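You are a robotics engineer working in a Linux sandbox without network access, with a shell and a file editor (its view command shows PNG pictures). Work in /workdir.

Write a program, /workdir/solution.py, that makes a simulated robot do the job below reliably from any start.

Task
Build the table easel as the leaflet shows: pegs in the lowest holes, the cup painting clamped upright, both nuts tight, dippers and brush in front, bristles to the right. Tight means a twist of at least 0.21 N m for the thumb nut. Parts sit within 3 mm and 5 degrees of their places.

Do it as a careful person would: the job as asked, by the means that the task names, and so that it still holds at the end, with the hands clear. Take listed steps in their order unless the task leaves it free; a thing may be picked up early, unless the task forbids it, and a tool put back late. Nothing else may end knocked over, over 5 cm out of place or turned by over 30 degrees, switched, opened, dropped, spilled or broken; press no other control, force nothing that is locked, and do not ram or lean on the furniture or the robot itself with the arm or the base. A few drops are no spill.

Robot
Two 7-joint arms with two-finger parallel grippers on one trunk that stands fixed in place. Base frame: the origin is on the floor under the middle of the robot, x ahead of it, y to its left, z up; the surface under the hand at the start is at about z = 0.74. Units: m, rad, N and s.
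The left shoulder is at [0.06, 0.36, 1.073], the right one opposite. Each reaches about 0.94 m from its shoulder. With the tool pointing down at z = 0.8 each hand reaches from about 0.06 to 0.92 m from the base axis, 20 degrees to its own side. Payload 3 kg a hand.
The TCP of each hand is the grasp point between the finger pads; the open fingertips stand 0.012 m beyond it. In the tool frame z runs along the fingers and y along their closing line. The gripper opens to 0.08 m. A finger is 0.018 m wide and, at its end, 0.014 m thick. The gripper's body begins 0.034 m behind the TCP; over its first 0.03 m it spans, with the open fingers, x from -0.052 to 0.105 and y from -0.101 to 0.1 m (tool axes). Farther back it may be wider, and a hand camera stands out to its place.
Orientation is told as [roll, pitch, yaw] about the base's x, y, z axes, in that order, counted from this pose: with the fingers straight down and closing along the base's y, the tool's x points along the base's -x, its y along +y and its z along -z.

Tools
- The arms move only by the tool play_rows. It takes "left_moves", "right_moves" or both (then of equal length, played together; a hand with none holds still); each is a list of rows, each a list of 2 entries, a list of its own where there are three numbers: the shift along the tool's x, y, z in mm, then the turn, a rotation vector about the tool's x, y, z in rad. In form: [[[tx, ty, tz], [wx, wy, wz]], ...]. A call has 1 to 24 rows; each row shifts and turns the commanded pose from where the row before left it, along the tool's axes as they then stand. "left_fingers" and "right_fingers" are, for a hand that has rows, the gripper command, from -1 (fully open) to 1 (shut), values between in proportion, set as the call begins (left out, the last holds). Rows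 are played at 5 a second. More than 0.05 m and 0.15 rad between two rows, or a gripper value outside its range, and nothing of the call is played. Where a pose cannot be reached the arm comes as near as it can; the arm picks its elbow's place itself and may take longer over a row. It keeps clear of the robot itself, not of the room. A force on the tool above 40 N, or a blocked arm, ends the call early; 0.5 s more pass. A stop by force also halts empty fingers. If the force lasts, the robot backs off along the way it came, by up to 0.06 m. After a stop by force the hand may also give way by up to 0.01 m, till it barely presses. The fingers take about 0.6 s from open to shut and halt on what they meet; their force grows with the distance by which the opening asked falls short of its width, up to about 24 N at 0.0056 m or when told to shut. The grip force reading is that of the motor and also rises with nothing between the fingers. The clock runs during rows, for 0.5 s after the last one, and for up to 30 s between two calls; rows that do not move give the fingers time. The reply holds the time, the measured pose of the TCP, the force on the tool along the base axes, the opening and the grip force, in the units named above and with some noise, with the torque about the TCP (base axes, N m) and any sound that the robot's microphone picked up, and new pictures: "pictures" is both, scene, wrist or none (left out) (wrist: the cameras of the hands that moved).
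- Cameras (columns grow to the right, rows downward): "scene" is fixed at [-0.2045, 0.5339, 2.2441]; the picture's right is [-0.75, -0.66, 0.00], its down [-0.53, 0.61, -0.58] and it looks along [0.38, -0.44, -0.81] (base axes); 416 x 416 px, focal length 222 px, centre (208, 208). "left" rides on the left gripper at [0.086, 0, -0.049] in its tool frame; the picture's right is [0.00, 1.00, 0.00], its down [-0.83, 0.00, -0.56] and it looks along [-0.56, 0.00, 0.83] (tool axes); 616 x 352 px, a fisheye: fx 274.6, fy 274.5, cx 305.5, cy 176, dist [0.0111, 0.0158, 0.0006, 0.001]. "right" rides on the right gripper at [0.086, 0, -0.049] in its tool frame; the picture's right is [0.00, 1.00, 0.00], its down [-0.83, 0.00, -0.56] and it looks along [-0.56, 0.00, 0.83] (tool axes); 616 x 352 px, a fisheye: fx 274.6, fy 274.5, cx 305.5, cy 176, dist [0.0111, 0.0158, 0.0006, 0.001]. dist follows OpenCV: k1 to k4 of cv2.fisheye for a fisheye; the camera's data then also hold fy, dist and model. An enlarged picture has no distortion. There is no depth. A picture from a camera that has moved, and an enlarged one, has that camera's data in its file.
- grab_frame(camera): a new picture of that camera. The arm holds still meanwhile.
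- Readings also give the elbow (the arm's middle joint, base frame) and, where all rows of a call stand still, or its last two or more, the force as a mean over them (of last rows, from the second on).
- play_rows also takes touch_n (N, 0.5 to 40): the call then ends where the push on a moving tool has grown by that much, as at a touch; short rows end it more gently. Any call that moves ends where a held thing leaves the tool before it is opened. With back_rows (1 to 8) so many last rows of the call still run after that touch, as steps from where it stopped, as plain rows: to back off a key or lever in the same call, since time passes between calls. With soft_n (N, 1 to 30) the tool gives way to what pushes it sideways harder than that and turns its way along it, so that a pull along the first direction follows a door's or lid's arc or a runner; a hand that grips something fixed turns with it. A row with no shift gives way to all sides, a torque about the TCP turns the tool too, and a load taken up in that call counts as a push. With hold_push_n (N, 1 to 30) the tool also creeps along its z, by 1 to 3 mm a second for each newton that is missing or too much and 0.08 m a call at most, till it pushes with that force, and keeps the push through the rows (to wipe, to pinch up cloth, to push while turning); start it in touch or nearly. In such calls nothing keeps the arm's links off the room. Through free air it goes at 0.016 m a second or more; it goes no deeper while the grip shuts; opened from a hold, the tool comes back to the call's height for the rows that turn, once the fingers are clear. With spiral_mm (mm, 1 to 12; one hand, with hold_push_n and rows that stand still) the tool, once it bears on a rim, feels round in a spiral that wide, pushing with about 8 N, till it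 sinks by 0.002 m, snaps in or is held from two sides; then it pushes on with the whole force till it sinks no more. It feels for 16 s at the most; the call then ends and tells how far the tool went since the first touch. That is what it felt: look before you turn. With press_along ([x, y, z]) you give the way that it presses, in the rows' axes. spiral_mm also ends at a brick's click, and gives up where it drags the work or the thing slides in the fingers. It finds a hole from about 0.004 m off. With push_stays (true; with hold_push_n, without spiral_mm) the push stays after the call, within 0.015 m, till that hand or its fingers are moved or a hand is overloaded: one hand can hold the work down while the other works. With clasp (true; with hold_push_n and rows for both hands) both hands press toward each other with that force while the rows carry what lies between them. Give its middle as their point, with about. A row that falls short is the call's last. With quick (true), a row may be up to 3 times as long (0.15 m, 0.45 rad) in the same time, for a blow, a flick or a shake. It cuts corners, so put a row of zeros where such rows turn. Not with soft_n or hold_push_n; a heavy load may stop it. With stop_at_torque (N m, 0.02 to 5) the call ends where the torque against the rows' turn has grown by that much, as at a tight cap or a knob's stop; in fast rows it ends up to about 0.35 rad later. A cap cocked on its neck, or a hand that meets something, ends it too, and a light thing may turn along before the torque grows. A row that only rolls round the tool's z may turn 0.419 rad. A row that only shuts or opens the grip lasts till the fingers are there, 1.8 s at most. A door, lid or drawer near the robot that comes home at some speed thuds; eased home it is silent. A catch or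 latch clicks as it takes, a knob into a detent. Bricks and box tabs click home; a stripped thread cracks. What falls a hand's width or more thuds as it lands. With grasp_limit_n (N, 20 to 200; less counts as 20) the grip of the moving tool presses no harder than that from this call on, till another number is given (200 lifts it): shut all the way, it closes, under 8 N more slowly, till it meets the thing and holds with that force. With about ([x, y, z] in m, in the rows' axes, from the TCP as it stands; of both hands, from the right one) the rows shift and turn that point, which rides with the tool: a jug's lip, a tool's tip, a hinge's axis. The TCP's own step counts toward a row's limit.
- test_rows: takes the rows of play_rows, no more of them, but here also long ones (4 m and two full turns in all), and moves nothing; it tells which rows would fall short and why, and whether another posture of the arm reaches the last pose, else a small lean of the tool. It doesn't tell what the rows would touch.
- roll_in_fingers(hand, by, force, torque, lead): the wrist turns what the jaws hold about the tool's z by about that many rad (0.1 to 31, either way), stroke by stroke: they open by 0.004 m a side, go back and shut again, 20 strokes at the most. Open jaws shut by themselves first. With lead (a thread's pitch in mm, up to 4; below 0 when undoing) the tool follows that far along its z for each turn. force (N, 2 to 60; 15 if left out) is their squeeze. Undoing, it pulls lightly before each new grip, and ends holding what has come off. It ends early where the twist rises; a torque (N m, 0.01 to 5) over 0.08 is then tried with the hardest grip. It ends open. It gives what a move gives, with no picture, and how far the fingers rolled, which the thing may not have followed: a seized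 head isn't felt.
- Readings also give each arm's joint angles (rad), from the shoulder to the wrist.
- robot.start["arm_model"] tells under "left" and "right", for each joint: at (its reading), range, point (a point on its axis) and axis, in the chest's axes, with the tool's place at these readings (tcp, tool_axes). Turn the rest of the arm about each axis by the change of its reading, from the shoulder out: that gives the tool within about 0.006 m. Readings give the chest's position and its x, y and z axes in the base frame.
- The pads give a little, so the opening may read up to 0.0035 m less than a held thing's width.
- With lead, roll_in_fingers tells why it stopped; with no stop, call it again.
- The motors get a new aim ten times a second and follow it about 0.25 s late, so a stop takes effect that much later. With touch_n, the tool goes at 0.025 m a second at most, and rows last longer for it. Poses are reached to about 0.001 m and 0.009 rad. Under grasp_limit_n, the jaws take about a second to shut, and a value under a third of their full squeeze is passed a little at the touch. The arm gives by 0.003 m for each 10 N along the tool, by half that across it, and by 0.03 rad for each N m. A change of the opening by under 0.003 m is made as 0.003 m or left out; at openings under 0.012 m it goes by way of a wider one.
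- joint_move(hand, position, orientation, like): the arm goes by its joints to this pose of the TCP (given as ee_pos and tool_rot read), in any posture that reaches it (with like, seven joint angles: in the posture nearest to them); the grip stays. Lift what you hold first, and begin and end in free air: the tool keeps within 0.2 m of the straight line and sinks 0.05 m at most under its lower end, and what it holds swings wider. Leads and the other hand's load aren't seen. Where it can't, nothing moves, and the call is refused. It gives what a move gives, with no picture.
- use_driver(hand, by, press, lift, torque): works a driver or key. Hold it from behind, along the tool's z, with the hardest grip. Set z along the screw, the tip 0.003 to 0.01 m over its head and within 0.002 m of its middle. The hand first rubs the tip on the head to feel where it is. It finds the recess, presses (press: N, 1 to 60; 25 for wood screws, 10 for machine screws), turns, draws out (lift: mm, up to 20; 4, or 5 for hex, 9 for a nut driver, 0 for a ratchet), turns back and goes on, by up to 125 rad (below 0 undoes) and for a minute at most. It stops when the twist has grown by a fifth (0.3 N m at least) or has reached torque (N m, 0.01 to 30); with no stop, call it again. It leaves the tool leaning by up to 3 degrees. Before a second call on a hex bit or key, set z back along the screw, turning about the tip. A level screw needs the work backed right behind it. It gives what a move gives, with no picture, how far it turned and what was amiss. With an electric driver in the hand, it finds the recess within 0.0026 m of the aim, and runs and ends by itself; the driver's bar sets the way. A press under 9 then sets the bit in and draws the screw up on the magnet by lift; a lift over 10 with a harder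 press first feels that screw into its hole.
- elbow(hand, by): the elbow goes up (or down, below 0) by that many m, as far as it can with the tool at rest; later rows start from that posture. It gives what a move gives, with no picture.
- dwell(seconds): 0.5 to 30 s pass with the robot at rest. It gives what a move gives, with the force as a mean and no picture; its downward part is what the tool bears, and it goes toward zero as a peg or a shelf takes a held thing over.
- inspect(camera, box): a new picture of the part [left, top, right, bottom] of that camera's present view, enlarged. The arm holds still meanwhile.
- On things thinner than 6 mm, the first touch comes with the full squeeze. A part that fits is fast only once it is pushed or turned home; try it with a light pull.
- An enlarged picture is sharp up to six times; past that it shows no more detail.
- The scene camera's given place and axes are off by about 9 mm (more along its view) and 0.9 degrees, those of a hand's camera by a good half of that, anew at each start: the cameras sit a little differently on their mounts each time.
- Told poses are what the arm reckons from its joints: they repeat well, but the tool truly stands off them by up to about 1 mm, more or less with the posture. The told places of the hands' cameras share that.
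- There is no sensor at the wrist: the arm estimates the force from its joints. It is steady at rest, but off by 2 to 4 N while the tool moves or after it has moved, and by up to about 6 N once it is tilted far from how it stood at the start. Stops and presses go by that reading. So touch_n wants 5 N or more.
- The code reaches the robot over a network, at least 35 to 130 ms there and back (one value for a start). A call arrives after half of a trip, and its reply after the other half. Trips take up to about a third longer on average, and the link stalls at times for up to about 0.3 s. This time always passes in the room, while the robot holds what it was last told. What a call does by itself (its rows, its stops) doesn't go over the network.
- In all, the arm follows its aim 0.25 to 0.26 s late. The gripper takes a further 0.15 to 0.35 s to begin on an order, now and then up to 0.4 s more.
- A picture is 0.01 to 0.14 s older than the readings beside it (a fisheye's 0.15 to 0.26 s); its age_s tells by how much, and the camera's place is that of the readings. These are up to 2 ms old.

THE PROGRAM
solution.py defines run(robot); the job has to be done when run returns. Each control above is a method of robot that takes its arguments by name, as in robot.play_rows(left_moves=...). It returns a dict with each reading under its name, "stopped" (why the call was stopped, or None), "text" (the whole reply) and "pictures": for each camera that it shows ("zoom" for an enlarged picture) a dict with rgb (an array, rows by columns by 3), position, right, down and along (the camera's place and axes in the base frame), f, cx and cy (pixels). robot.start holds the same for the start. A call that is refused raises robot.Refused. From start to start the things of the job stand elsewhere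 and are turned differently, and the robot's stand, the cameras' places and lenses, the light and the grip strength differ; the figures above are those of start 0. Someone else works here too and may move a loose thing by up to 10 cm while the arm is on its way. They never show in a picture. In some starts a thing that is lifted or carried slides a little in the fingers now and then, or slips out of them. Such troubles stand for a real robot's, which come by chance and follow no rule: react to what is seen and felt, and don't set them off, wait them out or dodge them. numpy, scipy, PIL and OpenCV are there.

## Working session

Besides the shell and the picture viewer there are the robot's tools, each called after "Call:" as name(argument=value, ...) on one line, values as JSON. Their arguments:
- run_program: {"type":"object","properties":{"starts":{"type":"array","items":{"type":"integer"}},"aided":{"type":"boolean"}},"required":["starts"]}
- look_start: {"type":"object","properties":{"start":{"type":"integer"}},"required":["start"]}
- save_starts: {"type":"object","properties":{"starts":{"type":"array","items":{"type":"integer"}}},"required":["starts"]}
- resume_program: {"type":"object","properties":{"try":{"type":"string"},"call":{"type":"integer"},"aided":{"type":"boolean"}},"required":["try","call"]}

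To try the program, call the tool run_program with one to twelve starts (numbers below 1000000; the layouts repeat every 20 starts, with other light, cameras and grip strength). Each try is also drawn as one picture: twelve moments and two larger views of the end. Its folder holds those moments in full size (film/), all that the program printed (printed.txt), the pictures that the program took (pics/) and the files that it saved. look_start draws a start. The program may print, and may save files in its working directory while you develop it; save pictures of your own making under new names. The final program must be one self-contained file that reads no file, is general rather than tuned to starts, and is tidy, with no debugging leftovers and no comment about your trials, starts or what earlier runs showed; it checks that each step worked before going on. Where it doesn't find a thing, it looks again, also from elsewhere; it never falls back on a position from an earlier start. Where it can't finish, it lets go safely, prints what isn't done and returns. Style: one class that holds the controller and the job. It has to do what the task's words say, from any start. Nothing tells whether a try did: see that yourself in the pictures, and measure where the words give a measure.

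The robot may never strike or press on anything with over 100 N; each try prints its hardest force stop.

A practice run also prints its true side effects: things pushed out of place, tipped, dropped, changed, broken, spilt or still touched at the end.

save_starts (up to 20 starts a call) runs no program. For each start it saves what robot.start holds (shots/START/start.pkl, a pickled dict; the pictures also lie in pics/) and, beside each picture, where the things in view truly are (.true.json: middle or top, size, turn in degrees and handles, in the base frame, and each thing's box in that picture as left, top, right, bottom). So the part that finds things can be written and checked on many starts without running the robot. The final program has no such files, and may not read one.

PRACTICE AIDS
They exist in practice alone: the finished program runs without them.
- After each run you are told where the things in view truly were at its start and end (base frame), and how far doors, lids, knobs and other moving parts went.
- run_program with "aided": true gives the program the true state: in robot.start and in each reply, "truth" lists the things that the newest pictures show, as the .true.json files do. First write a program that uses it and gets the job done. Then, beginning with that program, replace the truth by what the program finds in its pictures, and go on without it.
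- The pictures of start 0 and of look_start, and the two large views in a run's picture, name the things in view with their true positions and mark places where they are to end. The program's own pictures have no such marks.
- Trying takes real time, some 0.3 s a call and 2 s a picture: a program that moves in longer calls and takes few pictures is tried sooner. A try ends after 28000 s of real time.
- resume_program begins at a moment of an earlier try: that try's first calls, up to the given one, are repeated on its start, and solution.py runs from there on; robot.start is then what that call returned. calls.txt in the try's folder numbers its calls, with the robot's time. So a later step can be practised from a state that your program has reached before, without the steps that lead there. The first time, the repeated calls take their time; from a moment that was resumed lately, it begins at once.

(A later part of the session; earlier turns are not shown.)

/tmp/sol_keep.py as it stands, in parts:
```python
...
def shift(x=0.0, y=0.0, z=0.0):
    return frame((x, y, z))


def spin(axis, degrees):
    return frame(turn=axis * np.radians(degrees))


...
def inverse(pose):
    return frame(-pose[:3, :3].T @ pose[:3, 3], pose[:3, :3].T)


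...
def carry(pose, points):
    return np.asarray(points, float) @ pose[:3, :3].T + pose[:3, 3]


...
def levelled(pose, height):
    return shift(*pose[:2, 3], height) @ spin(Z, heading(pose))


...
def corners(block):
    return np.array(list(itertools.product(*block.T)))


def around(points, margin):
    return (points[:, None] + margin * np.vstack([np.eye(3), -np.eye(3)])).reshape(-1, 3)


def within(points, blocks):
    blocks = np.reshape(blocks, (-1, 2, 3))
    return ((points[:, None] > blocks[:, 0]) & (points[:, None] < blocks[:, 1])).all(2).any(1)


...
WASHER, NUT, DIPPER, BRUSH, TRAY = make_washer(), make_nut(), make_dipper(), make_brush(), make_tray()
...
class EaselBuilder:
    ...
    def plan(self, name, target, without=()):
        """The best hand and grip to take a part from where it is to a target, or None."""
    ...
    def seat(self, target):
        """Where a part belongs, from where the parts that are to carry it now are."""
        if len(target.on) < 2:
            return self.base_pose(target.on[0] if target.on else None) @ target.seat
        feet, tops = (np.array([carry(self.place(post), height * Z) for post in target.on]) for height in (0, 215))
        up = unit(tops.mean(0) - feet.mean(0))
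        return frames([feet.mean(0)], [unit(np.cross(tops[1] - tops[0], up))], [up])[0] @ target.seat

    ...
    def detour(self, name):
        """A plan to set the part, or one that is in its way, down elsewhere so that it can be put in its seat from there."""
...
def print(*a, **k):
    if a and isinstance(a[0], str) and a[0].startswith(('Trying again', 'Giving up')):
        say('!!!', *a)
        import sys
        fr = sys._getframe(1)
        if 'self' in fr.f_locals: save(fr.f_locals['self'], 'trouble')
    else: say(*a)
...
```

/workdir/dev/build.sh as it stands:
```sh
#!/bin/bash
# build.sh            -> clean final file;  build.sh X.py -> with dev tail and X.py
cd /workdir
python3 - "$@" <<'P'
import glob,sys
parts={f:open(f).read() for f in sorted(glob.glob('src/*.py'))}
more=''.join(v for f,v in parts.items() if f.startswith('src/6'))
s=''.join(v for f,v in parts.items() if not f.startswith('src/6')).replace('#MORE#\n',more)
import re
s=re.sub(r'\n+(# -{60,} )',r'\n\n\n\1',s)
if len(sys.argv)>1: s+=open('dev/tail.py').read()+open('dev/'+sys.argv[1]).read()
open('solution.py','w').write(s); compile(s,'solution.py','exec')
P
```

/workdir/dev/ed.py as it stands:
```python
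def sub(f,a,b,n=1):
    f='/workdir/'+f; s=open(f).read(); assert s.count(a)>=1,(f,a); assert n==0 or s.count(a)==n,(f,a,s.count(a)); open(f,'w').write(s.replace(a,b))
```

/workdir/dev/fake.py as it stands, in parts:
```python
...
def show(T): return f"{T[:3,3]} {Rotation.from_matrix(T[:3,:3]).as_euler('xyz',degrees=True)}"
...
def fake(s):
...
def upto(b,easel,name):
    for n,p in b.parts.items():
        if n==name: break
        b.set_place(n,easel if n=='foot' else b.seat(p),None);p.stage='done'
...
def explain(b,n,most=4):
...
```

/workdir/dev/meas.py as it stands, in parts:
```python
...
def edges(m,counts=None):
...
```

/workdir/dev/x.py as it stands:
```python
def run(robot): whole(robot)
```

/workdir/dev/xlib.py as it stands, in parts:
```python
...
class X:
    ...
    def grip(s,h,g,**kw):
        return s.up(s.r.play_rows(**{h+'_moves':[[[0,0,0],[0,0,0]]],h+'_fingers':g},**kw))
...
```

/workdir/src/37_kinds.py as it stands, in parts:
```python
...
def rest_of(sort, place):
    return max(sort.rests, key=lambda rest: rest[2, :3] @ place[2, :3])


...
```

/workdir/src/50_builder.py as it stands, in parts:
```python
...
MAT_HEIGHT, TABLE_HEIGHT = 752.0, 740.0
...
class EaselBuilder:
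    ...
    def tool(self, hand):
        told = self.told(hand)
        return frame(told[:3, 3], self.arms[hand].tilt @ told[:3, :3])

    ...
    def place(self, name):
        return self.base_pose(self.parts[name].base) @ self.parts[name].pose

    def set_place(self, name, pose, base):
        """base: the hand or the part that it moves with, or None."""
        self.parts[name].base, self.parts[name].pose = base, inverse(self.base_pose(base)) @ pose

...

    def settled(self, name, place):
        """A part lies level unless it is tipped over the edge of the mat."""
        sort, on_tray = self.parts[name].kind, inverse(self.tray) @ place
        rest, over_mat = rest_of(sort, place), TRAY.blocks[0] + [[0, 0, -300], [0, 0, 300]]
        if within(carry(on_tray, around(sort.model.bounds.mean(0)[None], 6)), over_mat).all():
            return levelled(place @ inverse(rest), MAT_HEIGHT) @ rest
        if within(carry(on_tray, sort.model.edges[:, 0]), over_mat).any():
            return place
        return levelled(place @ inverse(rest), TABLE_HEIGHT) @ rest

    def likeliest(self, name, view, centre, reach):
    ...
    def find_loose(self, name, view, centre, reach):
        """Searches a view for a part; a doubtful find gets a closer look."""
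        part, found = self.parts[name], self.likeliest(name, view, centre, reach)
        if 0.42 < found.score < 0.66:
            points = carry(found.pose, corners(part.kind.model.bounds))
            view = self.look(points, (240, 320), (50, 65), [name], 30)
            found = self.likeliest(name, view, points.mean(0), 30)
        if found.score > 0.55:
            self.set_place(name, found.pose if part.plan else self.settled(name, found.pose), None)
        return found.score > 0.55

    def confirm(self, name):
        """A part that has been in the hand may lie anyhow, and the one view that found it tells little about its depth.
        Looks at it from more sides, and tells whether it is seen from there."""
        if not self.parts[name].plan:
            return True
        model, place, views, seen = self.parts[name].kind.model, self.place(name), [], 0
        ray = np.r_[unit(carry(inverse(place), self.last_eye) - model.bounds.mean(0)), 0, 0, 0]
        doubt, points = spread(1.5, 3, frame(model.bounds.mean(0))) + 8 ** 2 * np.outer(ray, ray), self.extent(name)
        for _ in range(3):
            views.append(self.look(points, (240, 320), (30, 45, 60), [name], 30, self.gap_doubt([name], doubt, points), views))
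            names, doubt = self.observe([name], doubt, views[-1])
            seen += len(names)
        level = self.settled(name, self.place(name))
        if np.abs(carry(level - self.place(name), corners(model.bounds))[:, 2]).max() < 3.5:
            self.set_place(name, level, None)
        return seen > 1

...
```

```bash
cd /workdir; python3 - <<'P'
exec(open('/workdir/dev/ed.py').read())
f='src/50_builder.py'
sub(f,'''    def settled(self, name, place):
        """A part lies level unless it is tipped over the edge of the mat."""
        sort, on_tray = self.parts[name].kind, inverse(self.tray) @ place
        rest, over_mat = rest_of(sort, place), TRAY.blocks[0] + [[0, 0, -300], [0, 0, 300]]
        if within(carry(on_tray, around(sort.model.bounds.mean(0)[None], 6)), over_mat).all():
            return levelled(place @ inverse(rest), MAT_HEIGHT) @ rest
        if within(carry(on_tray, sort.model.edges[:, 0]), over_mat).any():
            return place
        return levelled(place @ inverse(rest), TABLE_HEIGHT) @ rest
''','''    def settled(self, name, place):
        """A part lies level unless it is tipped over the edge of the mat or has fallen on something."""
        sort, on_tray = self.parts[name].kind, inverse(self.tray) @ place
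        rest, over_mat = rest_of(sort, place), TRAY.blocks[0] + [[0, 0, -300], [0, 0, 300]]
        on_mat = within(carry(on_tray, around(sort.model.bounds.mean(0)[None], 6)), over_mat).all()
        level = levelled(place @ inverse(rest), MAT_HEIGHT if on_mat else TABLE_HEIGHT) @ rest
        tipped = not on_mat and within(carry(on_tray, sort.model.edges[:, 0]), over_mat).any()
        propped = self.parts[name].plan and carry(place - level, corners(sort.model.bounds))[:, 2].max() > 3.5
        return place if tipped or propped else level
''')
sub(f,"self.set_place(name, found.pose if part.plan else self.settled(name, found.pose), None)","self.set_place(name, self.settled(name, found.pose), None)")
sub(f,'''        level = self.settled(name, self.place(name))
        if np.abs(carry(level - self.place(name), corners(model.bounds))[:, 2]).max() < 3.5:
            self.set_place(name, level, None)
''','''        self.set_place(name, self.settled(name, self.place(name)), None)
''')
P
grep -n "def confirm" -A48 src/50_builder.py
```

```text
433:    def confirm(self, name):
434-        """A part that has been in the hand may lie anyhow, and the one view that found it tells little about its depth.
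435-        Looks at it from more sides, and tells whether it is seen from there."""
436-        if not self.parts[name].plan:
437-            return True
438-        model, place, views, seen = self.parts[name].kind.model, self.place(name), [], 0
439-        ray = np.r_[unit(carry(inverse(place), self.last_eye) - model.bounds.mean(0)), 0, 0, 0]
440-        doubt, points = spread(1.5, 3, frame(model.bounds.mean(0))) + 8 ** 2 * np.outer(ray, ray), self.extent(name)
441-        for _ in range(3):
442-            views.append(self.look(points, (240, 320), (30, 45, 60), [name], 30, self.gap_doubt([name], doubt, points), views))
443-            names, doubt = self.observe([name], doubt, views[-1])
444-            seen += len(names)
445-        self.set_place(name, self.settled(name, self.place(name)), None)
446-        return seen > 1
447-
448-    def scan(self, name, start):
449-        """Searches the table for a part, patch by patch, beginning round a point."""
450-        patches = [carry(self.tray, (x, y, 0)) for x in (-270, -90) for y in range(-120, 800, 210)]
451-        start = np.r_[start[:2], MAT_HEIGHT]
452-        radius, views = 120 + np.abs(self.parts[name].kind.model.bounds[:, :2]).max(), []
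453-        for centre in [start, start, *sorted(patches, key=lambda patch: np.linalg.norm(patch - start))]:
454-            area = centre + corners(box(-radius, radius, -radius, radius, 0, 0))
455-            with contextlib.suppress(RuntimeError):
456-                views.append(self.look(area, (380,), (65, 75), self.parts, unlike=views[-1:]))
457-                if self.find_loose(name, views[-1], centre, 130) and self.confirm(name):
458-                    return
459-        raise RuntimeError(f'the {name} was not found')
460-
461-    def find_at(self, name, guess, doubt):
462-        """Looks whether a part is about where it is guessed to be."""
463-        model = self.parts[name].kind.model
464-        view = self.look(carry(guess, corners(model.bounds)), (260, 340), (30, 45, 60), [name], 35)
465-        found = fit(model, guess, [view], doubt, view.other + self.bodies([name]))
466-        if found.score > 0.58:
467-            self.set_place(name, found.pose, None)
468-        return found.score > 0.58 and self.confirm(name)
469-
470-    def seek(self, name):
471-        """Finds a part again: at its seat or in its holder if it was last known near them, or else on the table."""
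472-        part, last = self.parts[name], self.place(name)
473-        holder = None if part.holder is None else self.tray @ part.holder
474-
475-        def there(place, doubt):
476-            return np.linalg.norm((last - place)[:2, 3]) < 40 and self.find_at(name, place, doubt)
477-
478-        seated = part.on and part.plan and there(self.seat(part), spread(5, 3))
479-        if not (seated or holder is not None and there(holder, spread((4, 9, 3), 4))
480-                or name == 'foot' and there(last, spread((12, 12, 1), (0.3, 0.3, 5)))):
481-            self.scan(name, last[:3, 3])
```

```bash
cd /workdir; cat /tmp/t1.py; (python3 /tmp/t1.py 'range(0,10)' > /tmp/o1.txt 2>&1 &) ; sleep 3; timeout 570 python3 /tmp/t1.py 'range(10,20)' > /tmp/o2.txt 2>&1; sleep 5; cut -c1-250 /tmp/o1.txt /tmp/o2.txt
```

```text
import sys
exec(open('/workdir/dev/fake.py').read())
for s in eval(sys.argv[1]):
    b=fake(s);t=time.time();b.choose_site();site=b.parts['foot'].seat;t=time.time()-t
    out=dry(b,site)
    print(s,show(inverse(b.tray)@site),'t%.0f'%t,' '.join(f"{p.hand[0]}{p.cost:.0f}" if p else 'NONE' for p in out.values()),flush=True)
0 [-215.  290.    0.] [ 0.  0. 30.] t26 l0 l10 l2 r14 r13 l7 r16 l1 l1 r3 r7 r2 r3 r0 r0 l8
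1 [-215.  310.    0.] [ 0.  0. 30.] t28 r1 l9 l2 r14 r13 l11 r9 l2 l5 r1 r1 r2 r2 r0 r0 r13
2 [-215.  310.    0.] [ 0.  0. 30.] t19 r4 l10 l3 r14 r17 r21 r14 l5 l4 r1 r0 r1 r0 r0 r0 r12
3 [-215.  310.    0.] [ 0.  0. 30.] t27 r1 l9 l2 r14 r13 l8 r14 l2 l2 r1 r2 r2 r2 r0 r0 r12
4 [-215.  290.    0.] [ 0.  0. 30.] t27 l0 l10 l2 r15 r13 l7 r10 l2 l1 r1 r1 r2 r2 r0 r0 l10
5 [-215.  290.    0.] [ 0.  0. 30.] t25 l1 l10 l2 r15 r13 l8 r16 l1 l2 r3 r6 r2 r4 r0 r0 l8
6 [-215.  310.    0.] [ 0.  0. 30.] t23 r2 l10 l2 r14 r13 l8 r9 l2 l3 r1 r1 r0 r1 r0 r0 r13
7 [-215.  310.    0.] [ 0.  0. 15.] t21 r0 l8 l1 r14 r13 l9 r16 l2 l3 r1 r2 r1 r3 r0 r0 r11
8 [-215.  290.    0.] [ 0.  0. 30.] t16 l1 l10 l2 r14 r13 l7 r14 l1 l1 r1 r2 r2 r2 r0 r0 r11
9 [-215.  290.    0.] [ 0.  0. 30.] t19 l1 l10 l2 r14 r34 l7 r15 l1 l1 r3 r7 r2 r4 r0 r0 l8
10 [-215.  290.    0.] [ 0.  0. 30.] t13 r0 l10 l2 r15 r13 l7 r8 l1 l4 r1 r1 r1 r2 r0 r0 l10
11 [-215.  290.    0.] [ 0.  0. 30.] t26 r5 l10 l2 r14 r13 NONE r14 l1 l1 r1 r2 r2 r2 r0 r0 r11
12 [-215.  290.    0.] [ 0.  0. 30.] t25 l1 l9 l2 r15 r13 l10 r13 l1 l4 r2 r7 r2 r3 r0 r0 l8
13 [-215.  290.    0.] [ 0.  0. 30.] t24 l6 l10 l2 r14 r13 NONE r11 l2 l1 r1 r1 r2 r2 r0 r0 r12
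14 [-215.  290.    0.] [ 0.  0. 30.] t23 l1 l10 l2 r14 r13 l7 r20 l1 l7 r4 r6 r2 r3 r0 r0 l9
15 [-215.  290.    0.] [ 0.  0. 30.] t20 l1 l9 l2 r14 r13 l7 r10 l1 l2 r1 r2 r2 r2 r0 r0 l10
16 [-215.  370.    0.] [0. 0. 0.] t40 r0 l5 l1 r15 r14 l9 r8 l3 l9 r0 r1 r0 r2 r0 r0 r13
17 [-215.  310.    0.] [ 0.  0. 15.] t22 r0 l8 l1 r15 r13 l9 r15 l2 l3 r0 r2 r0 r2 r0 r0 r12
18 [-215.  290.    0.] [ 0.  0. 30.] t22 r0 l10 l2 r15 r13 l7 r7 l1 l1 r1 r1 r0 r2 r0 r0 l9
19 [-215.  290.    0.] [ 0.  0. 30.] t10 r1 l9 l2 r15 r13 l8 r11 l5 l4 r1 r2 r2 r2 r0 r0 l12
```

```bash
cd /workdir; cat > /tmp/t7.py <<'P'
exec(open('/workdir/dev/fake.py').read())
for s,n,y in ((9,'left peg',290),(11,'ledge',290),(13,'ledge',290)):
    b=fake(s);site=b.tray@shift(-215,y)@spin(Z,30);b.parts['foot'].seat=site;upto(b,site,n);t=time.time()
    p=b.plan(n,b.parts[n]) or b.detour(n)
    print(s,p.name,p.hand,f'{p.cost:.0f}',p.grip.cost,p.grip.width,p.grip.opening,p.grip.depth,p.tool[:3,2],'from',show(inverse(b.tray)@b.place(p.name)),'to',show(inverse(b.tray)@b.seat(p.target)),f'{time.time()-t:.0f}s',flush=True)
    if s==9: explain(b,n,8)
P
python3 /tmp/t7.py | cut -c1-260
```

```text
9 left peg right 34 15.0 14 26 9.3 [ 0.44 -0.24 -0.87] from [-84.  40.  16.] [ 0. -3.  0.] to [-241.62  390.1    49.  ] [ 0.  0. 30.] 0s
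left peg [ 795. -145.  768.] [ 0. -3.  0.] x [1.   0.   0.05] z [-0.05  0.    1.  ] tray [-84.  40.  16.]
  left w14 o20 d9.3 dir [ 0.44 -0.31 -0.84] take inf give 7 strain 0.99 [(0.9, 'fing', 'tray'), (8.0, 'body1', 'tray')]
  left w14 o20 d9.3 dir [ 0.47 -0.31 -0.83] take inf give 4 strain 0.94 [(0.6, 'fing', 'tray'), (6.8, 'body1', 'tray')]
  left w14 o20 d9.3 dir [ 0.44 -0.31 -0.84] take inf give 5 strain 0.96 [(0.7, 'fing', 'tray'), (7.9, 'body1', 'tray')]
  left w14 o20 d9.3 dir [ 0.47 -0.31 -0.83] take inf give 2 strain 0.91 [(0.5, 'fing', 'tray'), (6.7, 'body1', 'tray'), (9.6, 'camera', 'brush')]
  left w14 o26 d9.3 dir [ 0.47 -0.23 -0.85] take inf give 2 strain 1.01 [(1.6, 'fing', 'tray')]
  left w14 o20 d9.3 dir [ 0.4  -0.32 -0.86] take inf give 8 strain 1.01 [(1.0, 'fing', 'tray'), (9.1, 'body1', 'tray')]
  left w14 o26 d9.3 dir [ 0.47 -0.23 -0.85] take inf give 4 strain 1.04 [(1.7, 'fing', 'tray')]
  left w14 o20 d9.3 dir [ 0.4  -0.32 -0.86] take inf give 12 strain 1.04 [(1.1, 'fing', 'tray'), (9.3, 'body1', 'tray')]
  right w14 o26 d6 dir [ 0.44  0.   -0.9 ] take inf give 6 strain 0.06 []
  right w14 o26 d6 dir [ 0.41  0.   -0.91] take inf give 10 strain 0.00 []
  right w14 o26 d6 dir [ 0.47  0.   -0.88] take inf give 3 strain 0.16 []
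  right w14 o26 d6 dir [ 0.44  0.   -0.9 ] take inf give 9 strain 0.05 []
  right w14 o26 d6 dir [ 0.41  0.   -0.91] take inf give inf strain 0.00 []
  right w14 o26 d6 dir [ 0.47  0.   -0.88] take inf give 6 strain 0.15 []
  right w14 o26 d9.3 dir [ 0.44  0.   -0.9 ] take 12 give 7 strain 0.05 []
  right w14 o20 d9.3 dir [ 0.44  0.   -0.9 ] take inf give 7 strain 0.05 []
11 ledge left 5 0.0 54 66 0.0 [ 0.  0. -1.] from [-246.  517.    0.] [ 0.  0. 99.] to [-251.  569.    0.] [0. 0. 0.] 18s
13 clamp left 14 13.0 49 55 0.0 [ 0.  0. -1.] from [-168.83  619.15    0.  ] [  0.   0. 177.] to [-163.5  599.     0. ] [0. 0. 0.] 15s
```

```bash
cd /workdir; dev/build.sh x.py; cp solution.py dev/sol_047.py; rm -rf dev/src_047; cp -r src dev/src_047
```

```text
(no output)
```

Call:
run_program(starts=[160,162,164,166,167,168,169,170,171,173,177,178])

```text
start 160: the program ran to its end; ended at 1202 s after 530 calls; force stops 0; side effects: none; picture: runs/047_start160/film.png
truly, at the start (base frame, m): easel foot middle [0.7, 0.122, 0.771], turned -139.0 degrees; easel upright middle [0.878, 0.465, 0.877], turned -90.0 degrees; ledge peg middle [0.802, -0.095, 0.768], turned -90.0 degrees; thick washer middle [0.801, -0.225, 0.763], turned -90.0 degrees; small steel dipper middle [0.714, -0.233, 0.767], turned -11.0 degrees; easel upright middle [0.878, 0.365, 0.877], turned -90.0 degrees; ledge peg middle [0.802, -0.155, 0.768], turned -90.0 degrees; thick washer middle [0.801, -0.285, 0.763], turned -90.0 degrees; small steel dipper middle [0.716, -0.284, 0.767], turned -90.0 degrees; dark easel ledge middle [0.624, 0.485, 0.763], turned -106.0 degrees; small cup painting middle [0.886, -0.195, 0.817], turned -90.0 degrees; easel clamp bar middle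 [0.739, 0.401, 0.761], turned -90.0 degrees; easel head rail middle [0.811, 0.4, 0.758], turned -90.0 degrees; black study brush middle [0.636, -0.184, 0.768], turned -90.0 degrees; thumb nut middle [0.716, -0.094, 0.76], turned -90.0 degrees; thumb nut middle [0.716, -0.154, 0.76], turned -90.0 degrees
truly, at the end (base frame, m): easel foot middle [0.673, 0.096, 0.771], turned -59.0 degrees; easel upright middle [0.652, 0.2, 0.877], turned 121.0 degrees; ledge peg middle [0.748, 0.025, 0.801], turned -59.0 degrees; thick washer middle [0.754, 0.029, 0.984], turned 152.0 degrees; small steel dipper middle [0.627, 0.115, 0.773], turned -10.0 degrees; easel upright middle [0.755, 0.029, 0.877], turned -59.0 degrees; ledge peg middle [0.644, 0.196, 0.8], turned -59.0 degrees; thick washer middle [0.651, 0.201, 0.984], turned -80.0 degrees; small steel dipper middle [0.669, 0.047, 0.773], turned -119.0 degrees; dark easel ledge middle [0.694, 0.109, 0.818], turned -59.0 degrees; small cup painting middle [0.689, 0.107, 0.876], turned -59.0 degrees; easel clamp bar middle [0.696, 0.11, 0.944], turned -59.0 degrees; easel head rail middle [0.703, 0.115, 0.977], turned -59.0 degrees; black study brush middle [0.617, 0.061, 0.79], turned -59.0 degrees; thumb nut middle [0.651, 0.2, 0.994], turned -71.0 degrees; thumb nut middle [0.754, 0.029, 0.994], turned -87.0 degrees
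[31] !!! Trying again: the mat was not found again.
[278] !!! Trying again: the rail slipped out of the fingers.
[527] The easel is built.

start 162: the program ran to its end; ended at 1217 s after 532 calls; force stops 0; side effects: none; picture: runs/047_start162/film.png
truly, at the start (base frame, m): easel foot middle [0.795, -0.076, 0.771], turned 82.0 degrees; easel upright middle [0.884, 0.305, 0.877], turned -90.0 degrees; ledge peg middle [0.812, -0.255, 0.768], turned -90.0 degrees; thick washer middle [0.811, -0.385, 0.763], turned -90.0 degrees; small steel dipper middle [0.737, -0.365, 0.767], turned 15.0 degrees; easel upright middle [0.885, 0.205, 0.877], turned -90.0 degrees; ledge peg middle [0.812, -0.315, 0.768], turned -90.0 degrees; thick washer middle [0.812, -0.445, 0.763], turned -90.0 degrees; small steel dipper middle [0.727, -0.446, 0.767], turned -90.0 degrees; dark easel ledge middle [0.594, 0.204, 0.761], turned -72.0 degrees; small cup painting middle [0.896, -0.355, 0.817], turned -90.0 degrees; easel clamp bar middle [0.746, 0.24, 0.761], turned -90.0 degrees; easel head rail middle [0.817, 0.24, 0.758], turned -90.0 degrees; black study brush middle [0.646, -0.346, 0.768], turned -90.0 degrees; thumb nut middle [0.735, -0.272, 0.76], turned -169.0 degrees; thumb nut middle [0.726, -0.316, 0.76], turned -90.0 degrees
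truly, at the end (base frame, m): easel foot middle [0.682, -0.043, 0.771], turned -75.0 degrees; easel upright middle [0.689, 0.063, 0.877], turned -75.0 degrees; ledge peg middle [0.736, -0.132, 0.801], turned -75.0 degrees; thick washer middle [0.742, -0.13, 0.984], turned 14.0 degrees; small steel dipper middle [0.642, -0.012, 0.773], turned 31.0 degrees; easel upright middle [0.743, -0.13, 0.877], turned -75.0 degrees; ledge peg middle [0.681, 0.061, 0.801], turned -74.0 degrees; thick washer middle [0.689, 0.063, 0.984], turned -60.0 degrees; small steel dipper middle [0.664, -0.089, 0.773], turned -74.0 degrees; dark easel ledge middle [0.705, -0.036, 0.818], turned -75.0 degrees; small cup painting middle [0.7, -0.038, 0.876], turned -75.0 degrees; easel clamp bar middle [0.708, -0.036, 0.944], turned -75.0 degrees; easel head rail middle [0.715, -0.033, 0.977], turned -75.0 degrees; black study brush middle [0.618, -0.063, 0.79], turned -75.0 degrees; thumb nut middle [0.689, 0.062, 0.994], turned -180.0 degrees; thumb nut middle [0.742, -0.13, 0.994], turned -25.0 degrees
[233] !!! Trying again: the painting stopped 14 mm short.
[530] The easel is built.

start 164: the program ran to its end; ended at 1240 s after 535 calls; force stops 0; side effects: none; picture: runs/047_start164/film.png
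truly, at the start (base frame, m): easel foot middle [0.674, 0.066, 0.771], turned -121.0 degrees; easel upright middle [0.88, 0.402, 0.877], turned -92.0 degrees; ledge peg middle [0.787, -0.156, 0.768], turned -92.0 degrees; thick washer middle [0.782, -0.286, 0.763], turned -92.0 degrees; small steel dipper middle [0.697, -0.283, 0.767], turned -92.0 degrees; easel upright middle [0.877, 0.302, 0.877], turned -92.0 degrees; ledge peg middle [0.785, -0.216, 0.768], turned -92.0 degrees; thick washer middle [0.78, -0.346, 0.763], turned -92.0 degrees; small steel dipper middle [0.695, -0.343, 0.767], turned -92.0 degrees; dark easel ledge middle [0.592, 0.395, 0.759], turned 88.0 degrees; small cup painting middle [0.868, -0.258, 0.817], turned -92.0 degrees; easel clamp bar middle [0.745, 0.381, 0.761], turned 90.0 degrees; easel head rail middle [0.811, 0.339, 0.758], turned -92.0 degrees; black study brush middle [0.619, -0.24, 0.768], turned -92.0 degrees; thumb nut middle [0.702, -0.153, 0.76], turned -92.0 degrees; thumb nut middle [0.7, -0.213, 0.76], turned -92.0 degrees
truly, at the end (base frame, m): easel foot middle [0.663, 0.037, 0.771], turned -59.0 degrees; easel upright middle [0.642, 0.141, 0.877], turned 121.0 degrees; ledge peg middle [0.738, -0.034, 0.801], turned -58.0 degrees; thick washer middle [0.745, -0.03, 0.984], turned -166.0 degrees; small steel dipper middle [0.617, 0.057, 0.773], turned -30.0 degrees; easel upright middle [0.745, -0.03, 0.877], turned -59.0 degrees; ledge peg middle [0.635, 0.137, 0.801], turned -59.0 degrees; thick washer middle [0.642, 0.141, 0.984], turned -44.0 degrees; small steel dipper middle [0.657, -0.012, 0.773], turned -31.0 degrees; dark easel ledge middle [0.684, 0.05, 0.818], turned -59.0 degrees; small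 cup painting middle [0.681, 0.047, 0.876], turned -59.0 degrees; easel clamp bar middle [0.686, 0.051, 0.944], turned -59.0 degrees; easel head rail middle [0.694, 0.055, 0.977], turned -59.0 degrees; black study brush middle [0.606, 0.002, 0.79], turned -59.0 degrees; thumb nut middle [0.642, 0.141, 0.994], turned -66.0 degrees; thumb nut middle [0.745, -0.03, 0.994], turned -90.0 degrees
[412] !!! Trying again: the left nut stopped 6 mm short.
[532] The easel is built.

start 166: the program ran to its end; ended at 1225 s after 525 calls; force stops 0; side effects: none; picture: runs/047_start166/film.png
truly, at the start (base frame, m): easel foot middle [0.735, -0.038, 0.771], turned 130.0 degrees; easel upright middle [0.894, 0.327, 0.877], turned -94.0 degrees; ledge peg middle [0.785, -0.228, 0.768], turned -94.0 degrees; thick washer middle [0.777, -0.357, 0.763], turned -94.0 degrees; small steel dipper middle [0.692, -0.352, 0.767], turned -94.0 degrees; easel upright middle [0.888, 0.227, 0.877], turned -94.0 degrees; ledge peg middle [0.782, -0.287, 0.768], turned -94.0 degrees; thick washer middle [0.773, -0.417, 0.763], turned -94.0 degrees; small steel dipper middle [0.674, -0.415, 0.767], turned -159.0 degrees; dark easel ledge middle [0.604, 0.324, 0.76], turned -90.0 degrees; small cup painting middle [0.863, -0.332, 0.817], turned -94.0 degrees; easel clamp bar middle [0.751, 0.27, 0.761], turned -94.0 degrees; easel head rail middle [0.823, 0.266, 0.758], turned -94.0 degrees; black study brush middle [0.614, -0.307, 0.768], turned -94.0 degrees; thumb nut middle [0.7, -0.222, 0.76], turned -94.0 degrees; thumb nut middle [0.696, -0.282, 0.76], turned -94.0 degrees
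truly, at the end (base frame, m): easel foot middle [0.67, -0.009, 0.771], turned -63.0 degrees; easel upright middle [0.655, 0.096, 0.877], turned 117.0 degrees; ledge peg middle [0.74, -0.085, 0.801], turned -62.0 degrees; thick washer middle [0.745, -0.083, 0.984], turned -153.0 degrees; small steel dipper middle [0.625, 0.014, 0.773], turned -36.0 degrees; easel upright middle [0.746, -0.082, 0.877], turned -63.0 degrees; ledge peg middle [0.648, 0.092, 0.8], turned -64.0 degrees; thick washer middle [0.654, 0.096, 0.984], turned 133.0 degrees; small steel dipper middle [0.661, -0.058, 0.773], turned -87.0 degrees; dark easel ledge middle [0.691, 0.002, 0.818], turned -63.0 degrees; small cup painting middle [0.685, -0.001, 0.876], turned -63.0 degrees; easel clamp bar middle [0.692, 0.003, 0.943], turned -63.0 degrees; easel head rail middle [0.7, 0.006, 0.977], turned -63.0 degrees; black study brush middle [0.611, -0.04, 0.79], turned -63.0 degrees; thumb nut middle [0.654, 0.095, 0.994], turned -76.0 degrees; thumb nut middle [0.745, -0.082, 0.994], turned -76.0 degrees
[523] The easel is built.

start 167: the program ran to its end; ended at 1275 s after 564 calls; force stops 0; side effects: none; picture: runs/047_start167/film.png
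truly, at the start (base frame, m): easel foot middle [0.764, -0.029, 0.771], turned -88.0 degrees; easel upright middle [0.885, 0.37, 0.877], turned -90.0 degrees; ledge peg middle [0.811, -0.19, 0.768], turned -90.0 degrees; thick washer middle [0.81, -0.32, 0.763], turned -90.0 degrees; small steel dipper middle [0.725, -0.32, 0.767], turned -90.0 degrees; easel upright middle [0.885, 0.27, 0.877], turned -90.0 degrees; ledge peg middle [0.81, -0.25, 0.768], turned -90.0 degrees; thick washer middle [0.81, -0.38, 0.763], turned -90.0 degrees; small steel dipper middle [0.725, -0.38, 0.767], turned -90.0 degrees; dark easel ledge middle [0.615, 0.395, 0.763], turned 57.0 degrees; small cup painting middle [0.895, -0.29, 0.817], turned -90.0 degrees; easel clamp bar middle [0.747, 0.305, 0.761], turned -90.0 degrees; easel head rail middle [0.823, 0.453, 0.757], turned -79.0 degrees; black study brush middle [0.645, -0.28, 0.768], turned -90.0 degrees; thumb nut middle [0.725, -0.19, 0.76], turned -90.0 degrees; thumb nut middle [0.705, -0.267, 0.76], turned 149.0 degrees
truly, at the end (base frame, m): easel foot middle [0.683, 0.022, 0.771], turned -77.0 degrees; easel upright middle [0.694, 0.127, 0.877], turned -77.0 degrees; ledge peg middle [0.733, -0.069, 0.801], turned -78.0 degrees; thick washer middle [0.738, -0.068, 0.984], turned -61.0 degrees; small steel dipper middle [0.646, 0.055, 0.773], turned -115.0 degrees; easel upright middle [0.739, -0.067, 0.877], turned -77.0 degrees; ledge peg middle [0.686, 0.126, 0.8], turned -76.0 degrees; thick washer middle [0.693, 0.127, 0.984], turned -70.0 degrees; small steel dipper middle [0.663, -0.024, 0.773], turned -76.0 degrees; dark easel ledge middle [0.706, 0.028, 0.818], turned -77.0 degrees; small cup painting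 middle [0.698, 0.029, 0.876], turned -77.0 degrees; easel clamp bar middle [0.708, 0.028, 0.943], turned -77.0 degrees; easel head rail middle [0.716, 0.03, 0.977], turned -77.0 degrees; black study brush middle [0.618, 0.006, 0.79], turned -77.0 degrees; thumb nut middle [0.738, -0.067, 0.994], turned -88.0 degrees; thumb nut middle [0.693, 0.127, 0.994], turned -140.0 degrees
[178] !!! Trying again: the left peg seems to sit 3 mm off.
[389] !!! Trying again: the right nut is not where it was.
[497] !!! Trying again: the left dipper slipped out of the fingers.
[562] The easel is built.

start 168: the program ran to its end; ended at 1195 s after 517 calls; force stops 0; side effects: none; picture: runs/047_start168/film.png
truly, at the start (base frame, m): easel foot middle [0.662, 0.033, 0.771], turned 131.0 degrees; easel upright middle [0.877, 0.406, 0.877], turned -90.0 degrees; ledge peg middle [0.804, -0.154, 0.768], turned -90.0 degrees; thick washer middle [0.804, -0.284, 0.763], turned -90.0 degrees; small steel dipper middle [0.719, -0.284, 0.767], turned -90.0 degrees; easel upright middle [0.877, 0.306, 0.877], turned -90.0 degrees; ledge peg middle [0.804, -0.214, 0.768], turned -90.0 degrees; thick washer middle [0.804, -0.344, 0.763], turned -90.0 degrees; small steel dipper middle [0.717, -0.36, 0.767], turned -22.0 degrees; dark easel ledge middle [0.651, 0.34, 0.763], turned -90.0 degrees; small cup painting middle [0.889, -0.254, 0.817], turned -90.0 degrees; easel clamp bar middle [0.739, 0.341, 0.761], turned -90.0 degrees; easel head rail middle [0.81, 0.341, 0.758], turned -90.0 degrees; black study brush middle [0.639, -0.245, 0.768], turned -90.0 degrees; thumb nut middle [0.718, -0.154, 0.76], turned -90.0 degrees; thumb nut middle [0.706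, -0.221, 0.76], turned 29.0 degrees
truly, at the end (base frame, m): easel foot middle [0.677, 0.037, 0.771], turned -59.0 degrees; easel upright middle [0.656, 0.141, 0.877], turned 120.0 degrees; ledge peg middle [0.751, -0.035, 0.801], turned -59.0 degrees; thick washer middle [0.758, -0.032, 0.984], turned -75.0 degrees; small steel dipper middle [0.631, 0.057, 0.773], turned -89.0 degrees; easel upright middle [0.757, -0.031, 0.877], turned -60.0 degrees; ledge peg middle [0.649, 0.137, 0.801], turned -59.0 degrees; thick washer middle [0.656, 0.141, 0.984], turned -44.0 degrees; small steel dipper middle [0.672, -0.012, 0.773], turned 38.0 degrees; dark easel ledge middle [0.697, 0.049, 0.818], turned -59.0 degrees; small cup painting middle [0.692, 0.046, 0.876], turned -59.0 degrees; easel clamp bar middle [0.699, 0.05, 0.944], turned -59.0 degrees; easel head rail middle [0.706, 0.054, 0.977], turned -59.0 degrees; black study brush middle [0.62, 0.003, 0.79], turned -60.0 degrees; thumb nut middle [0.656, 0.141, 0.994], turned -70.0 degrees; thumb nut middle [0.757, -0.031, 0.994], turned 55.0 degrees
[514] The easel is built.

start 169: the program ran to its end; ended at 1270 s after 521 calls; force stops 0; side effects: none; picture: runs/047_start169/film.png
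truly, at the start (base frame, m): easel foot middle [0.699, 0.11, 0.771], turned 0.0 degrees; easel upright middle [0.868, 0.475, 0.877], turned -90.0 degrees; ledge peg middle [0.794, -0.085, 0.768], turned -90.0 degrees; thick washer middle [0.794, -0.215, 0.763], turned -90.0 degrees; small steel dipper middle [0.709, -0.215, 0.767], turned -90.0 degrees; easel upright middle [0.868, 0.375, 0.877], turned -90.0 degrees; ledge peg middle [0.794, -0.145, 0.768], turned -90.0 degrees; thick washer middle [0.794, -0.275, 0.763], turned -90.0 degrees; small steel dipper middle [0.709, -0.275, 0.767], turned -90.0 degrees; dark easel ledge middle [0.627, 0.386, 0.763], turned 80.0 degrees; small cup painting middle [0.879, -0.185, 0.817], turned -90.0 degrees; easel clamp bar middle [0.73, 0.41, 0.761], turned -90.0 degrees; easel head rail middle [0.801, 0.41, 0.758], turned -90.0 degrees; black study brush middle [0.629, -0.176, 0.768], turned -90.0 degrees; thumb nut middle [0.709, -0.085, 0.76], turned -90.0 degrees; thumb nut middle [0.728, -0.164, 0.76], turned -14.0 degrees
truly, at the end (base frame, m): easel foot middle [0.667, 0.106, 0.771], turned -59.0 degrees; easel upright middle [0.647, 0.21, 0.878], turned 121.0 degrees; ledge peg middle [0.742, 0.035, 0.801], turned -60.0 degrees; thick washer middle [0.75, 0.039, 0.984], turned -90.0 degrees; small steel dipper middle [0.62, 0.125, 0.773], turned -44.0 degrees; easel upright middle [0.749, 0.039, 0.878], turned -59.0 degrees; ledge peg middle [0.639, 0.206, 0.801], turned -59.0 degrees; thick washer middle [0.635, 0.087, 0.771], turned -69.0 degrees; small steel dipper middle [0.662, 0.057, 0.773], turned -89.0 degrees; dark easel ledge middle [0.688, 0.119, 0.818], turned -59.0 degrees; small cup painting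 middle [0.684, 0.117, 0.876], turned -59.0 degrees; easel clamp bar middle [0.691, 0.12, 0.944], turned -59.0 degrees; easel head rail middle [0.699, 0.124, 0.977], turned -59.0 degrees; black study brush middle [0.609, 0.071, 0.79], turned -59.0 degrees; thumb nut middle [0.648, 0.211, 0.991], turned -106.0 degrees; thumb nut middle [0.75, 0.039, 0.994], turned -35.0 degrees
[450] !!! Trying again: the left dipper is not where it was.
[518] The easel is built.

start 170: the program ran to its end; ended at 1203 s after 525 calls; force stops 0; side effects: none; picture: runs/047_start170/film.png
truly, at the start (base frame, m): easel foot middle [0.676, -0.012, 0.771], turned 13.0 degrees; easel upright middle [0.893, 0.382, 0.877], turned -94.0 degrees; ledge peg middle [0.775, -0.171, 0.768], turned -94.0 degrees; thick washer middle [0.764, -0.3, 0.763], turned -94.0 degrees; small steel dipper middle [0.68, -0.294, 0.767], turned -94.0 degrees; easel upright middle [0.885, 0.282, 0.877], turned -94.0 degrees; ledge peg middle [0.77, -0.23, 0.768], turned -94.0 degrees; thick washer middle [0.76, -0.36, 0.763], turned -94.0 degrees; small steel dipper middle [0.675, -0.353, 0.767], turned -94.0 degrees; dark easel ledge middle [0.661, 0.3, 0.763], turned 76.0 degrees; small cup painting middle [0.851, -0.277, 0.817], turned -94.0 degrees; easel clamp bar middle [0.749, 0.328, 0.761], turned -94.0 degrees; easel head rail middle [0.821, 0.322, 0.758], turned -94.0 degrees; black study brush middle [0.603, -0.248, 0.768], turned -94.0 degrees; thumb nut middle [0.672, -0.165, 0.76], turned -2.0 degrees; thumb nut middle [0.685, -0.224, 0.76], turned -94.0 degrees
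truly, at the end (base frame, m): easel foot middle [0.66, 0.033, 0.771], turned -64.0 degrees; easel upright middle [0.649, 0.138, 0.878], turned 116.0 degrees; ledge peg middle [0.729, -0.045, 0.801], turned -64.0 degrees; thick washer middle [0.737, -0.041, 0.984], turned -153.0 degrees; small steel dipper middle [0.616, 0.056, 0.773], turned -114.0 degrees; easel upright middle [0.736, -0.041, 0.878], turned -64.0 degrees; ledge peg middle [0.64, 0.135, 0.801], turned -64.0 degrees; thick washer middle [0.65, 0.139, 0.984], turned -47.0 degrees; small steel dipper middle [0.65, -0.016, 0.773], turned -114.0 degrees; dark easel ledge middle [0.682, 0.044, 0.818], turned -64.0 degrees; small cup painting middle [0.677, 0.041, 0.876], turned -64.0 degrees; easel clamp bar middle [0.685, 0.045, 0.944], turned -64.0 degrees; easel head rail middle [0.693, 0.049, 0.977], turned 116.0 degrees; black study brush middle [0.599, 0.003, 0.79], turned -64.0 degrees; thumb nut middle [0.737, -0.041, 0.994], turned -2.0 degrees; thumb nut middle [0.65, 0.139, 0.994], turned -79.0 degrees
[522] The easel is built.

start 171: the program ran to its end; ended at 1271 s after 527 calls; force stops 0; side effects: none; picture: runs/047_start171/film.png
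truly, at the start (base frame, m): easel foot middle [0.793, -0.036, 0.771], turned -1.0 degrees; easel upright middle [0.88, 0.397, 0.877], turned -90.0 degrees; ledge peg middle [0.808, -0.164, 0.768], turned -90.0 degrees; thick washer middle [0.808, -0.294, 0.763], turned -90.0 degrees; small steel dipper middle [0.723, -0.294, 0.767], turned -90.0 degrees; easel upright middle [0.88, 0.297, 0.877], turned -90.0 degrees; ledge peg middle [0.808, -0.224, 0.768], turned -90.0 degrees; thick washer middle [0.808, -0.354, 0.763], turned -90.0 degrees; small steel dipper middle [0.723, -0.354, 0.767], turned -90.0 degrees; dark easel ledge middle [0.647, 0.254, 0.763], turned 9.0 degrees; small cup painting middle [0.893, -0.263, 0.817], turned -90.0 degrees; easel clamp bar middle [0.74, 0.454, 0.761], turned -89.0 degrees; easel head rail middle [0.813, 0.331, 0.758], turned -90.0 degrees; black study brush middle [0.643, -0.254, 0.768], turned -90.0 degrees; thumb nut middle [0.706, -0.156, 0.76], turned 26.0 degrees; thumb nut middle [0.718, -0.241, 0.76], turned -99.0 degrees
truly, at the end (base frame, m): easel foot middle [0.68, 0.029, 0.771], turned -62.0 degrees; easel upright middle [0.665, 0.134, 0.878], turned 118.0 degrees; ledge peg middle [0.752, -0.046, 0.801], turned -61.0 degrees; thick washer middle [0.76, -0.042, 0.984], turned -62.0 degrees; small steel dipper middle [0.635, 0.05, 0.773], turned -47.0 degrees; easel upright middle [0.759, -0.042, 0.878], turned -62.0 degrees; ledge peg middle [0.655, 0.128, 0.801], turned -61.0 degrees; thick washer middle [0.665, 0.134, 0.984], turned -46.0 degrees; small steel dipper middle [0.673, -0.02, 0.773], turned -62.0 degrees; dark easel ledge middle [0.702, 0.041, 0.818], turned -62.0 degrees; small cup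 painting middle [0.698, 0.039, 0.876], turned -62.0 degrees; easel clamp bar middle [0.705, 0.042, 0.944], turned -62.0 degrees; easel head rail middle [0.712, 0.046, 0.977], turned -62.0 degrees; black study brush middle [0.622, -0.005, 0.79], turned -62.0 degrees; thumb nut middle [0.666, 0.134, 0.994], turned 50.0 degrees; thumb nut middle [0.76, -0.042, 0.994], turned -35.0 degrees
[525] The easel is built.

start 173: the program ran to its end; ended at 1270 s after 539 calls; force stops 0; side effects: none; picture: runs/047_start173/film.png
truly, at the start (base frame, m): easel foot middle [0.793, 0.029, 0.771], turned 178.0 degrees; easel upright middle [0.875, 0.382, 0.877], turned -91.0 degrees; ledge peg middle [0.795, -0.177, 0.768], turned -91.0 degrees; thick washer middle [0.793, -0.307, 0.763], turned -91.0 degrees; small steel dipper middle [0.721, -0.312, 0.767], turned 96.0 degrees; easel upright middle [0.874, 0.282, 0.877], turned -91.0 degrees; ledge peg middle [0.794, -0.237, 0.768], turned -91.0 degrees; thick washer middle [0.792, -0.367, 0.763], turned -91.0 degrees; small steel dipper middle [0.707, -0.366, 0.767], turned -91.0 degrees; dark easel ledge middle [0.648, 0.32, 0.763], turned -91.0 degrees; small cup painting middle [0.878, -0.278, 0.817], turned -91.0 degrees; easel clamp bar middle [0.72, 0.344, 0.761], turned 86.0 degrees; easel head rail middle [0.807, 0.318, 0.758], turned -91.0 degrees; black study brush middle [0.628, -0.265, 0.768], turned -91.0 degrees; thumb nut middle [0.719, -0.162, 0.76], turned -60.0 degrees; thumb nut middle [0.709, -0.236, 0.76], turned -91.0 degrees
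truly, at the end (base frame, m): easel foot middle [0.672, 0.037, 0.771], turned -76.0 degrees; easel upright middle [0.68, 0.142, 0.878], turned -76.0 degrees; ledge peg middle [0.723, -0.053, 0.801], turned -77.0 degrees; thick washer middle [0.728, -0.052, 0.984], turned -61.0 degrees; small steel dipper middle [0.633, 0.069, 0.773], turned 80.0 degrees; easel upright middle [0.729, -0.052, 0.878], turned -76.0 degrees; ledge peg middle [0.673, 0.14, 0.8], turned -77.0 degrees; thick washer middle [0.679, 0.142, 0.984], turned -47.0 degrees; small steel dipper middle [0.652, -0.009, 0.773], turned -122.0 degrees; dark easel ledge middle [0.694, 0.043, 0.818], turned -76.0 degrees; small cup painting middle [0.687, 0.042, 0.876], turned -76.0 degrees; easel clamp bar middle [0.696, 0.043, 0.943], turned -76.0 degrees; easel head rail middle [0.704, 0.044, 0.977], turned -76.0 degrees; black study brush middle [0.607, 0.019, 0.79], turned -76.0 degrees; thumb nut middle [0.728, -0.052, 0.994], turned -99.0 degrees; thumb nut middle [0.679, 0.142, 0.994], turned -69.0 degrees
[537] The easel is built.

start 177: the program ran to its end; ended at 1187 s after 512 calls; force stops 0; side effects: none; picture: runs/047_start177/film.png
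truly, at the start (base frame, m): easel foot middle [0.676, -0.033, 0.771], turned -103.0 degrees; easel upright middle [0.888, 0.354, 0.877], turned -90.0 degrees; ledge peg middle [0.809, -0.206, 0.768], turned -90.0 degrees; thick washer middle [0.808, -0.336, 0.763], turned -90.0 degrees; small steel dipper middle [0.723, -0.335, 0.767], turned -90.0 degrees; easel upright middle [0.887, 0.254, 0.877], turned -90.0 degrees; ledge peg middle [0.809, -0.266, 0.768], turned -90.0 degrees; thick washer middle [0.807, -0.396, 0.763], turned -90.0 degrees; small steel dipper middle [0.723, -0.407, 0.767], turned -45.0 degrees; dark easel ledge middle [0.617, 0.318, 0.763], turned -116.0 degrees; small cup painting middle [0.893, -0.306, 0.817], turned -90.0 degrees; easel clamp bar middle [0.749, 0.29, 0.761], turned -90.0 degrees; easel head rail middle [0.82, 0.289, 0.758], turned -90.0 degrees; black study brush middle [0.643, -0.294, 0.768], turned -90.0 degrees; thumb nut middle [0.724, -0.205, 0.76], turned -90.0 degrees; thumb nut middle [0.723, -0.265, 0.76], turned -90.0 degrees
truly, at the end (base frame, m): easel foot middle [0.679, 0.008, 0.771], turned -61.0 degrees; easel upright middle [0.661, 0.112, 0.877], turned 119.0 degrees; ledge peg middle [0.752, -0.066, 0.801], turned -60.0 degrees; thick washer middle [0.758, -0.063, 0.984], turned -76.0 degrees; small steel dipper middle [0.634, 0.028, 0.773], turned -92.0 degrees; easel upright middle [0.758, -0.062, 0.877], turned -61.0 degrees; ledge peg middle [0.654, 0.108, 0.801], turned -61.0 degrees; thick washer middle [0.661, 0.113, 0.984], turned -45.0 degrees; small steel dipper middle [0.673, -0.041, 0.773], turned -30.0 degrees; dark easel ledge middle [0.7, 0.02, 0.818], turned -61.0 degrees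; small cup painting middle [0.695, 0.018, 0.876], turned -61.0 degrees; easel clamp bar middle [0.702, 0.021, 0.944], turned -61.0 degrees; easel head rail middle [0.709, 0.025, 0.977], turned -61.0 degrees; black study brush middle [0.622, -0.026, 0.79], turned -61.0 degrees; thumb nut middle [0.661, 0.112, 0.994], turned -69.0 degrees; thumb nut middle [0.758, -0.062, 0.994], turned -85.0 degrees
[510] The easel is built.

start 178: the program ran to its end; ended at 1191 s after 518 calls; force stops 0; side effects: none; picture: runs/047_start178/film.png
truly, at the start (base frame, m): easel foot middle [0.673, 0.016, 0.771], turned 23.0 degrees; easel upright middle [0.866, 0.398, 0.877], turned -93.0 degrees; ledge peg middle [0.765, -0.158, 0.768], turned -93.0 degrees; thick washer middle [0.758, -0.288, 0.763], turned -93.0 degrees; small steel dipper middle [0.673, -0.284, 0.767], turned -93.0 degrees; easel upright middle [0.861, 0.298, 0.877], turned -93.0 degrees; ledge peg middle [0.762, -0.218, 0.768], turned -93.0 degrees; thick washer middle [0.755, -0.348, 0.763], turned -93.0 degrees; small steel dipper middle [0.671, -0.344, 0.767], turned -93.0 degrees; dark easel ledge middle [0.596, 0.382, 0.763], turned -114.0 degrees; small cup painting middle [0.845, -0.262, 0.817], turned -93.0 degrees; easel clamp bar middle [0.725, 0.339, 0.761], turned -93.0 degrees; easel head rail middle [0.796, 0.336, 0.758], turned -93.0 degrees; black study brush middle [0.595, -0.24, 0.768], turned -93.0 degrees; thumb nut middle [0.662, -0.155, 0.76], turned 8.0 degrees; thumb nut middle [0.677, -0.214, 0.76], turned -93.0 degrees
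truly, at the end (base frame, m): easel foot middle [0.649, 0.04, 0.771], turned -63.0 degrees; easel upright middle [0.634, 0.145, 0.878], turned 117.0 degrees; ledge peg middle [0.718, -0.036, 0.801], turned -62.0 degrees; thick washer middle [0.723, -0.034, 0.984], turned -47.0 degrees; small steel dipper middle [0.604, 0.063, 0.773], turned -112.0 degrees; easel upright middle [0.724, -0.033, 0.878], turned -63.0 degrees; ledge peg middle [0.627, 0.142, 0.8], turned -63.0 degrees; thick washer middle [0.633, 0.145, 0.984], turned 29.0 degrees; small steel dipper middle [0.641, -0.009, 0.773], turned -111.0 degrees; dark easel ledge middle [0.67, 0.051, 0.818], turned -63.0 degrees; small cup painting middle [0.663, 0.049, 0.876], turned -63.0 degrees; easel clamp bar middle [0.671, 0.052, 0.943], turned -63.0 degrees; easel head rail middle [0.679, 0.055, 0.977], turned -63.0 degrees; black study brush middle [0.589, 0.01, 0.79], turned -63.0 degrees; thumb nut middle [0.633, 0.144, 0.994], turned 24.0 degrees; thumb nut middle [0.723, -0.034, 0.994], turned -89.0 degrees
[514] The easel is built.
```

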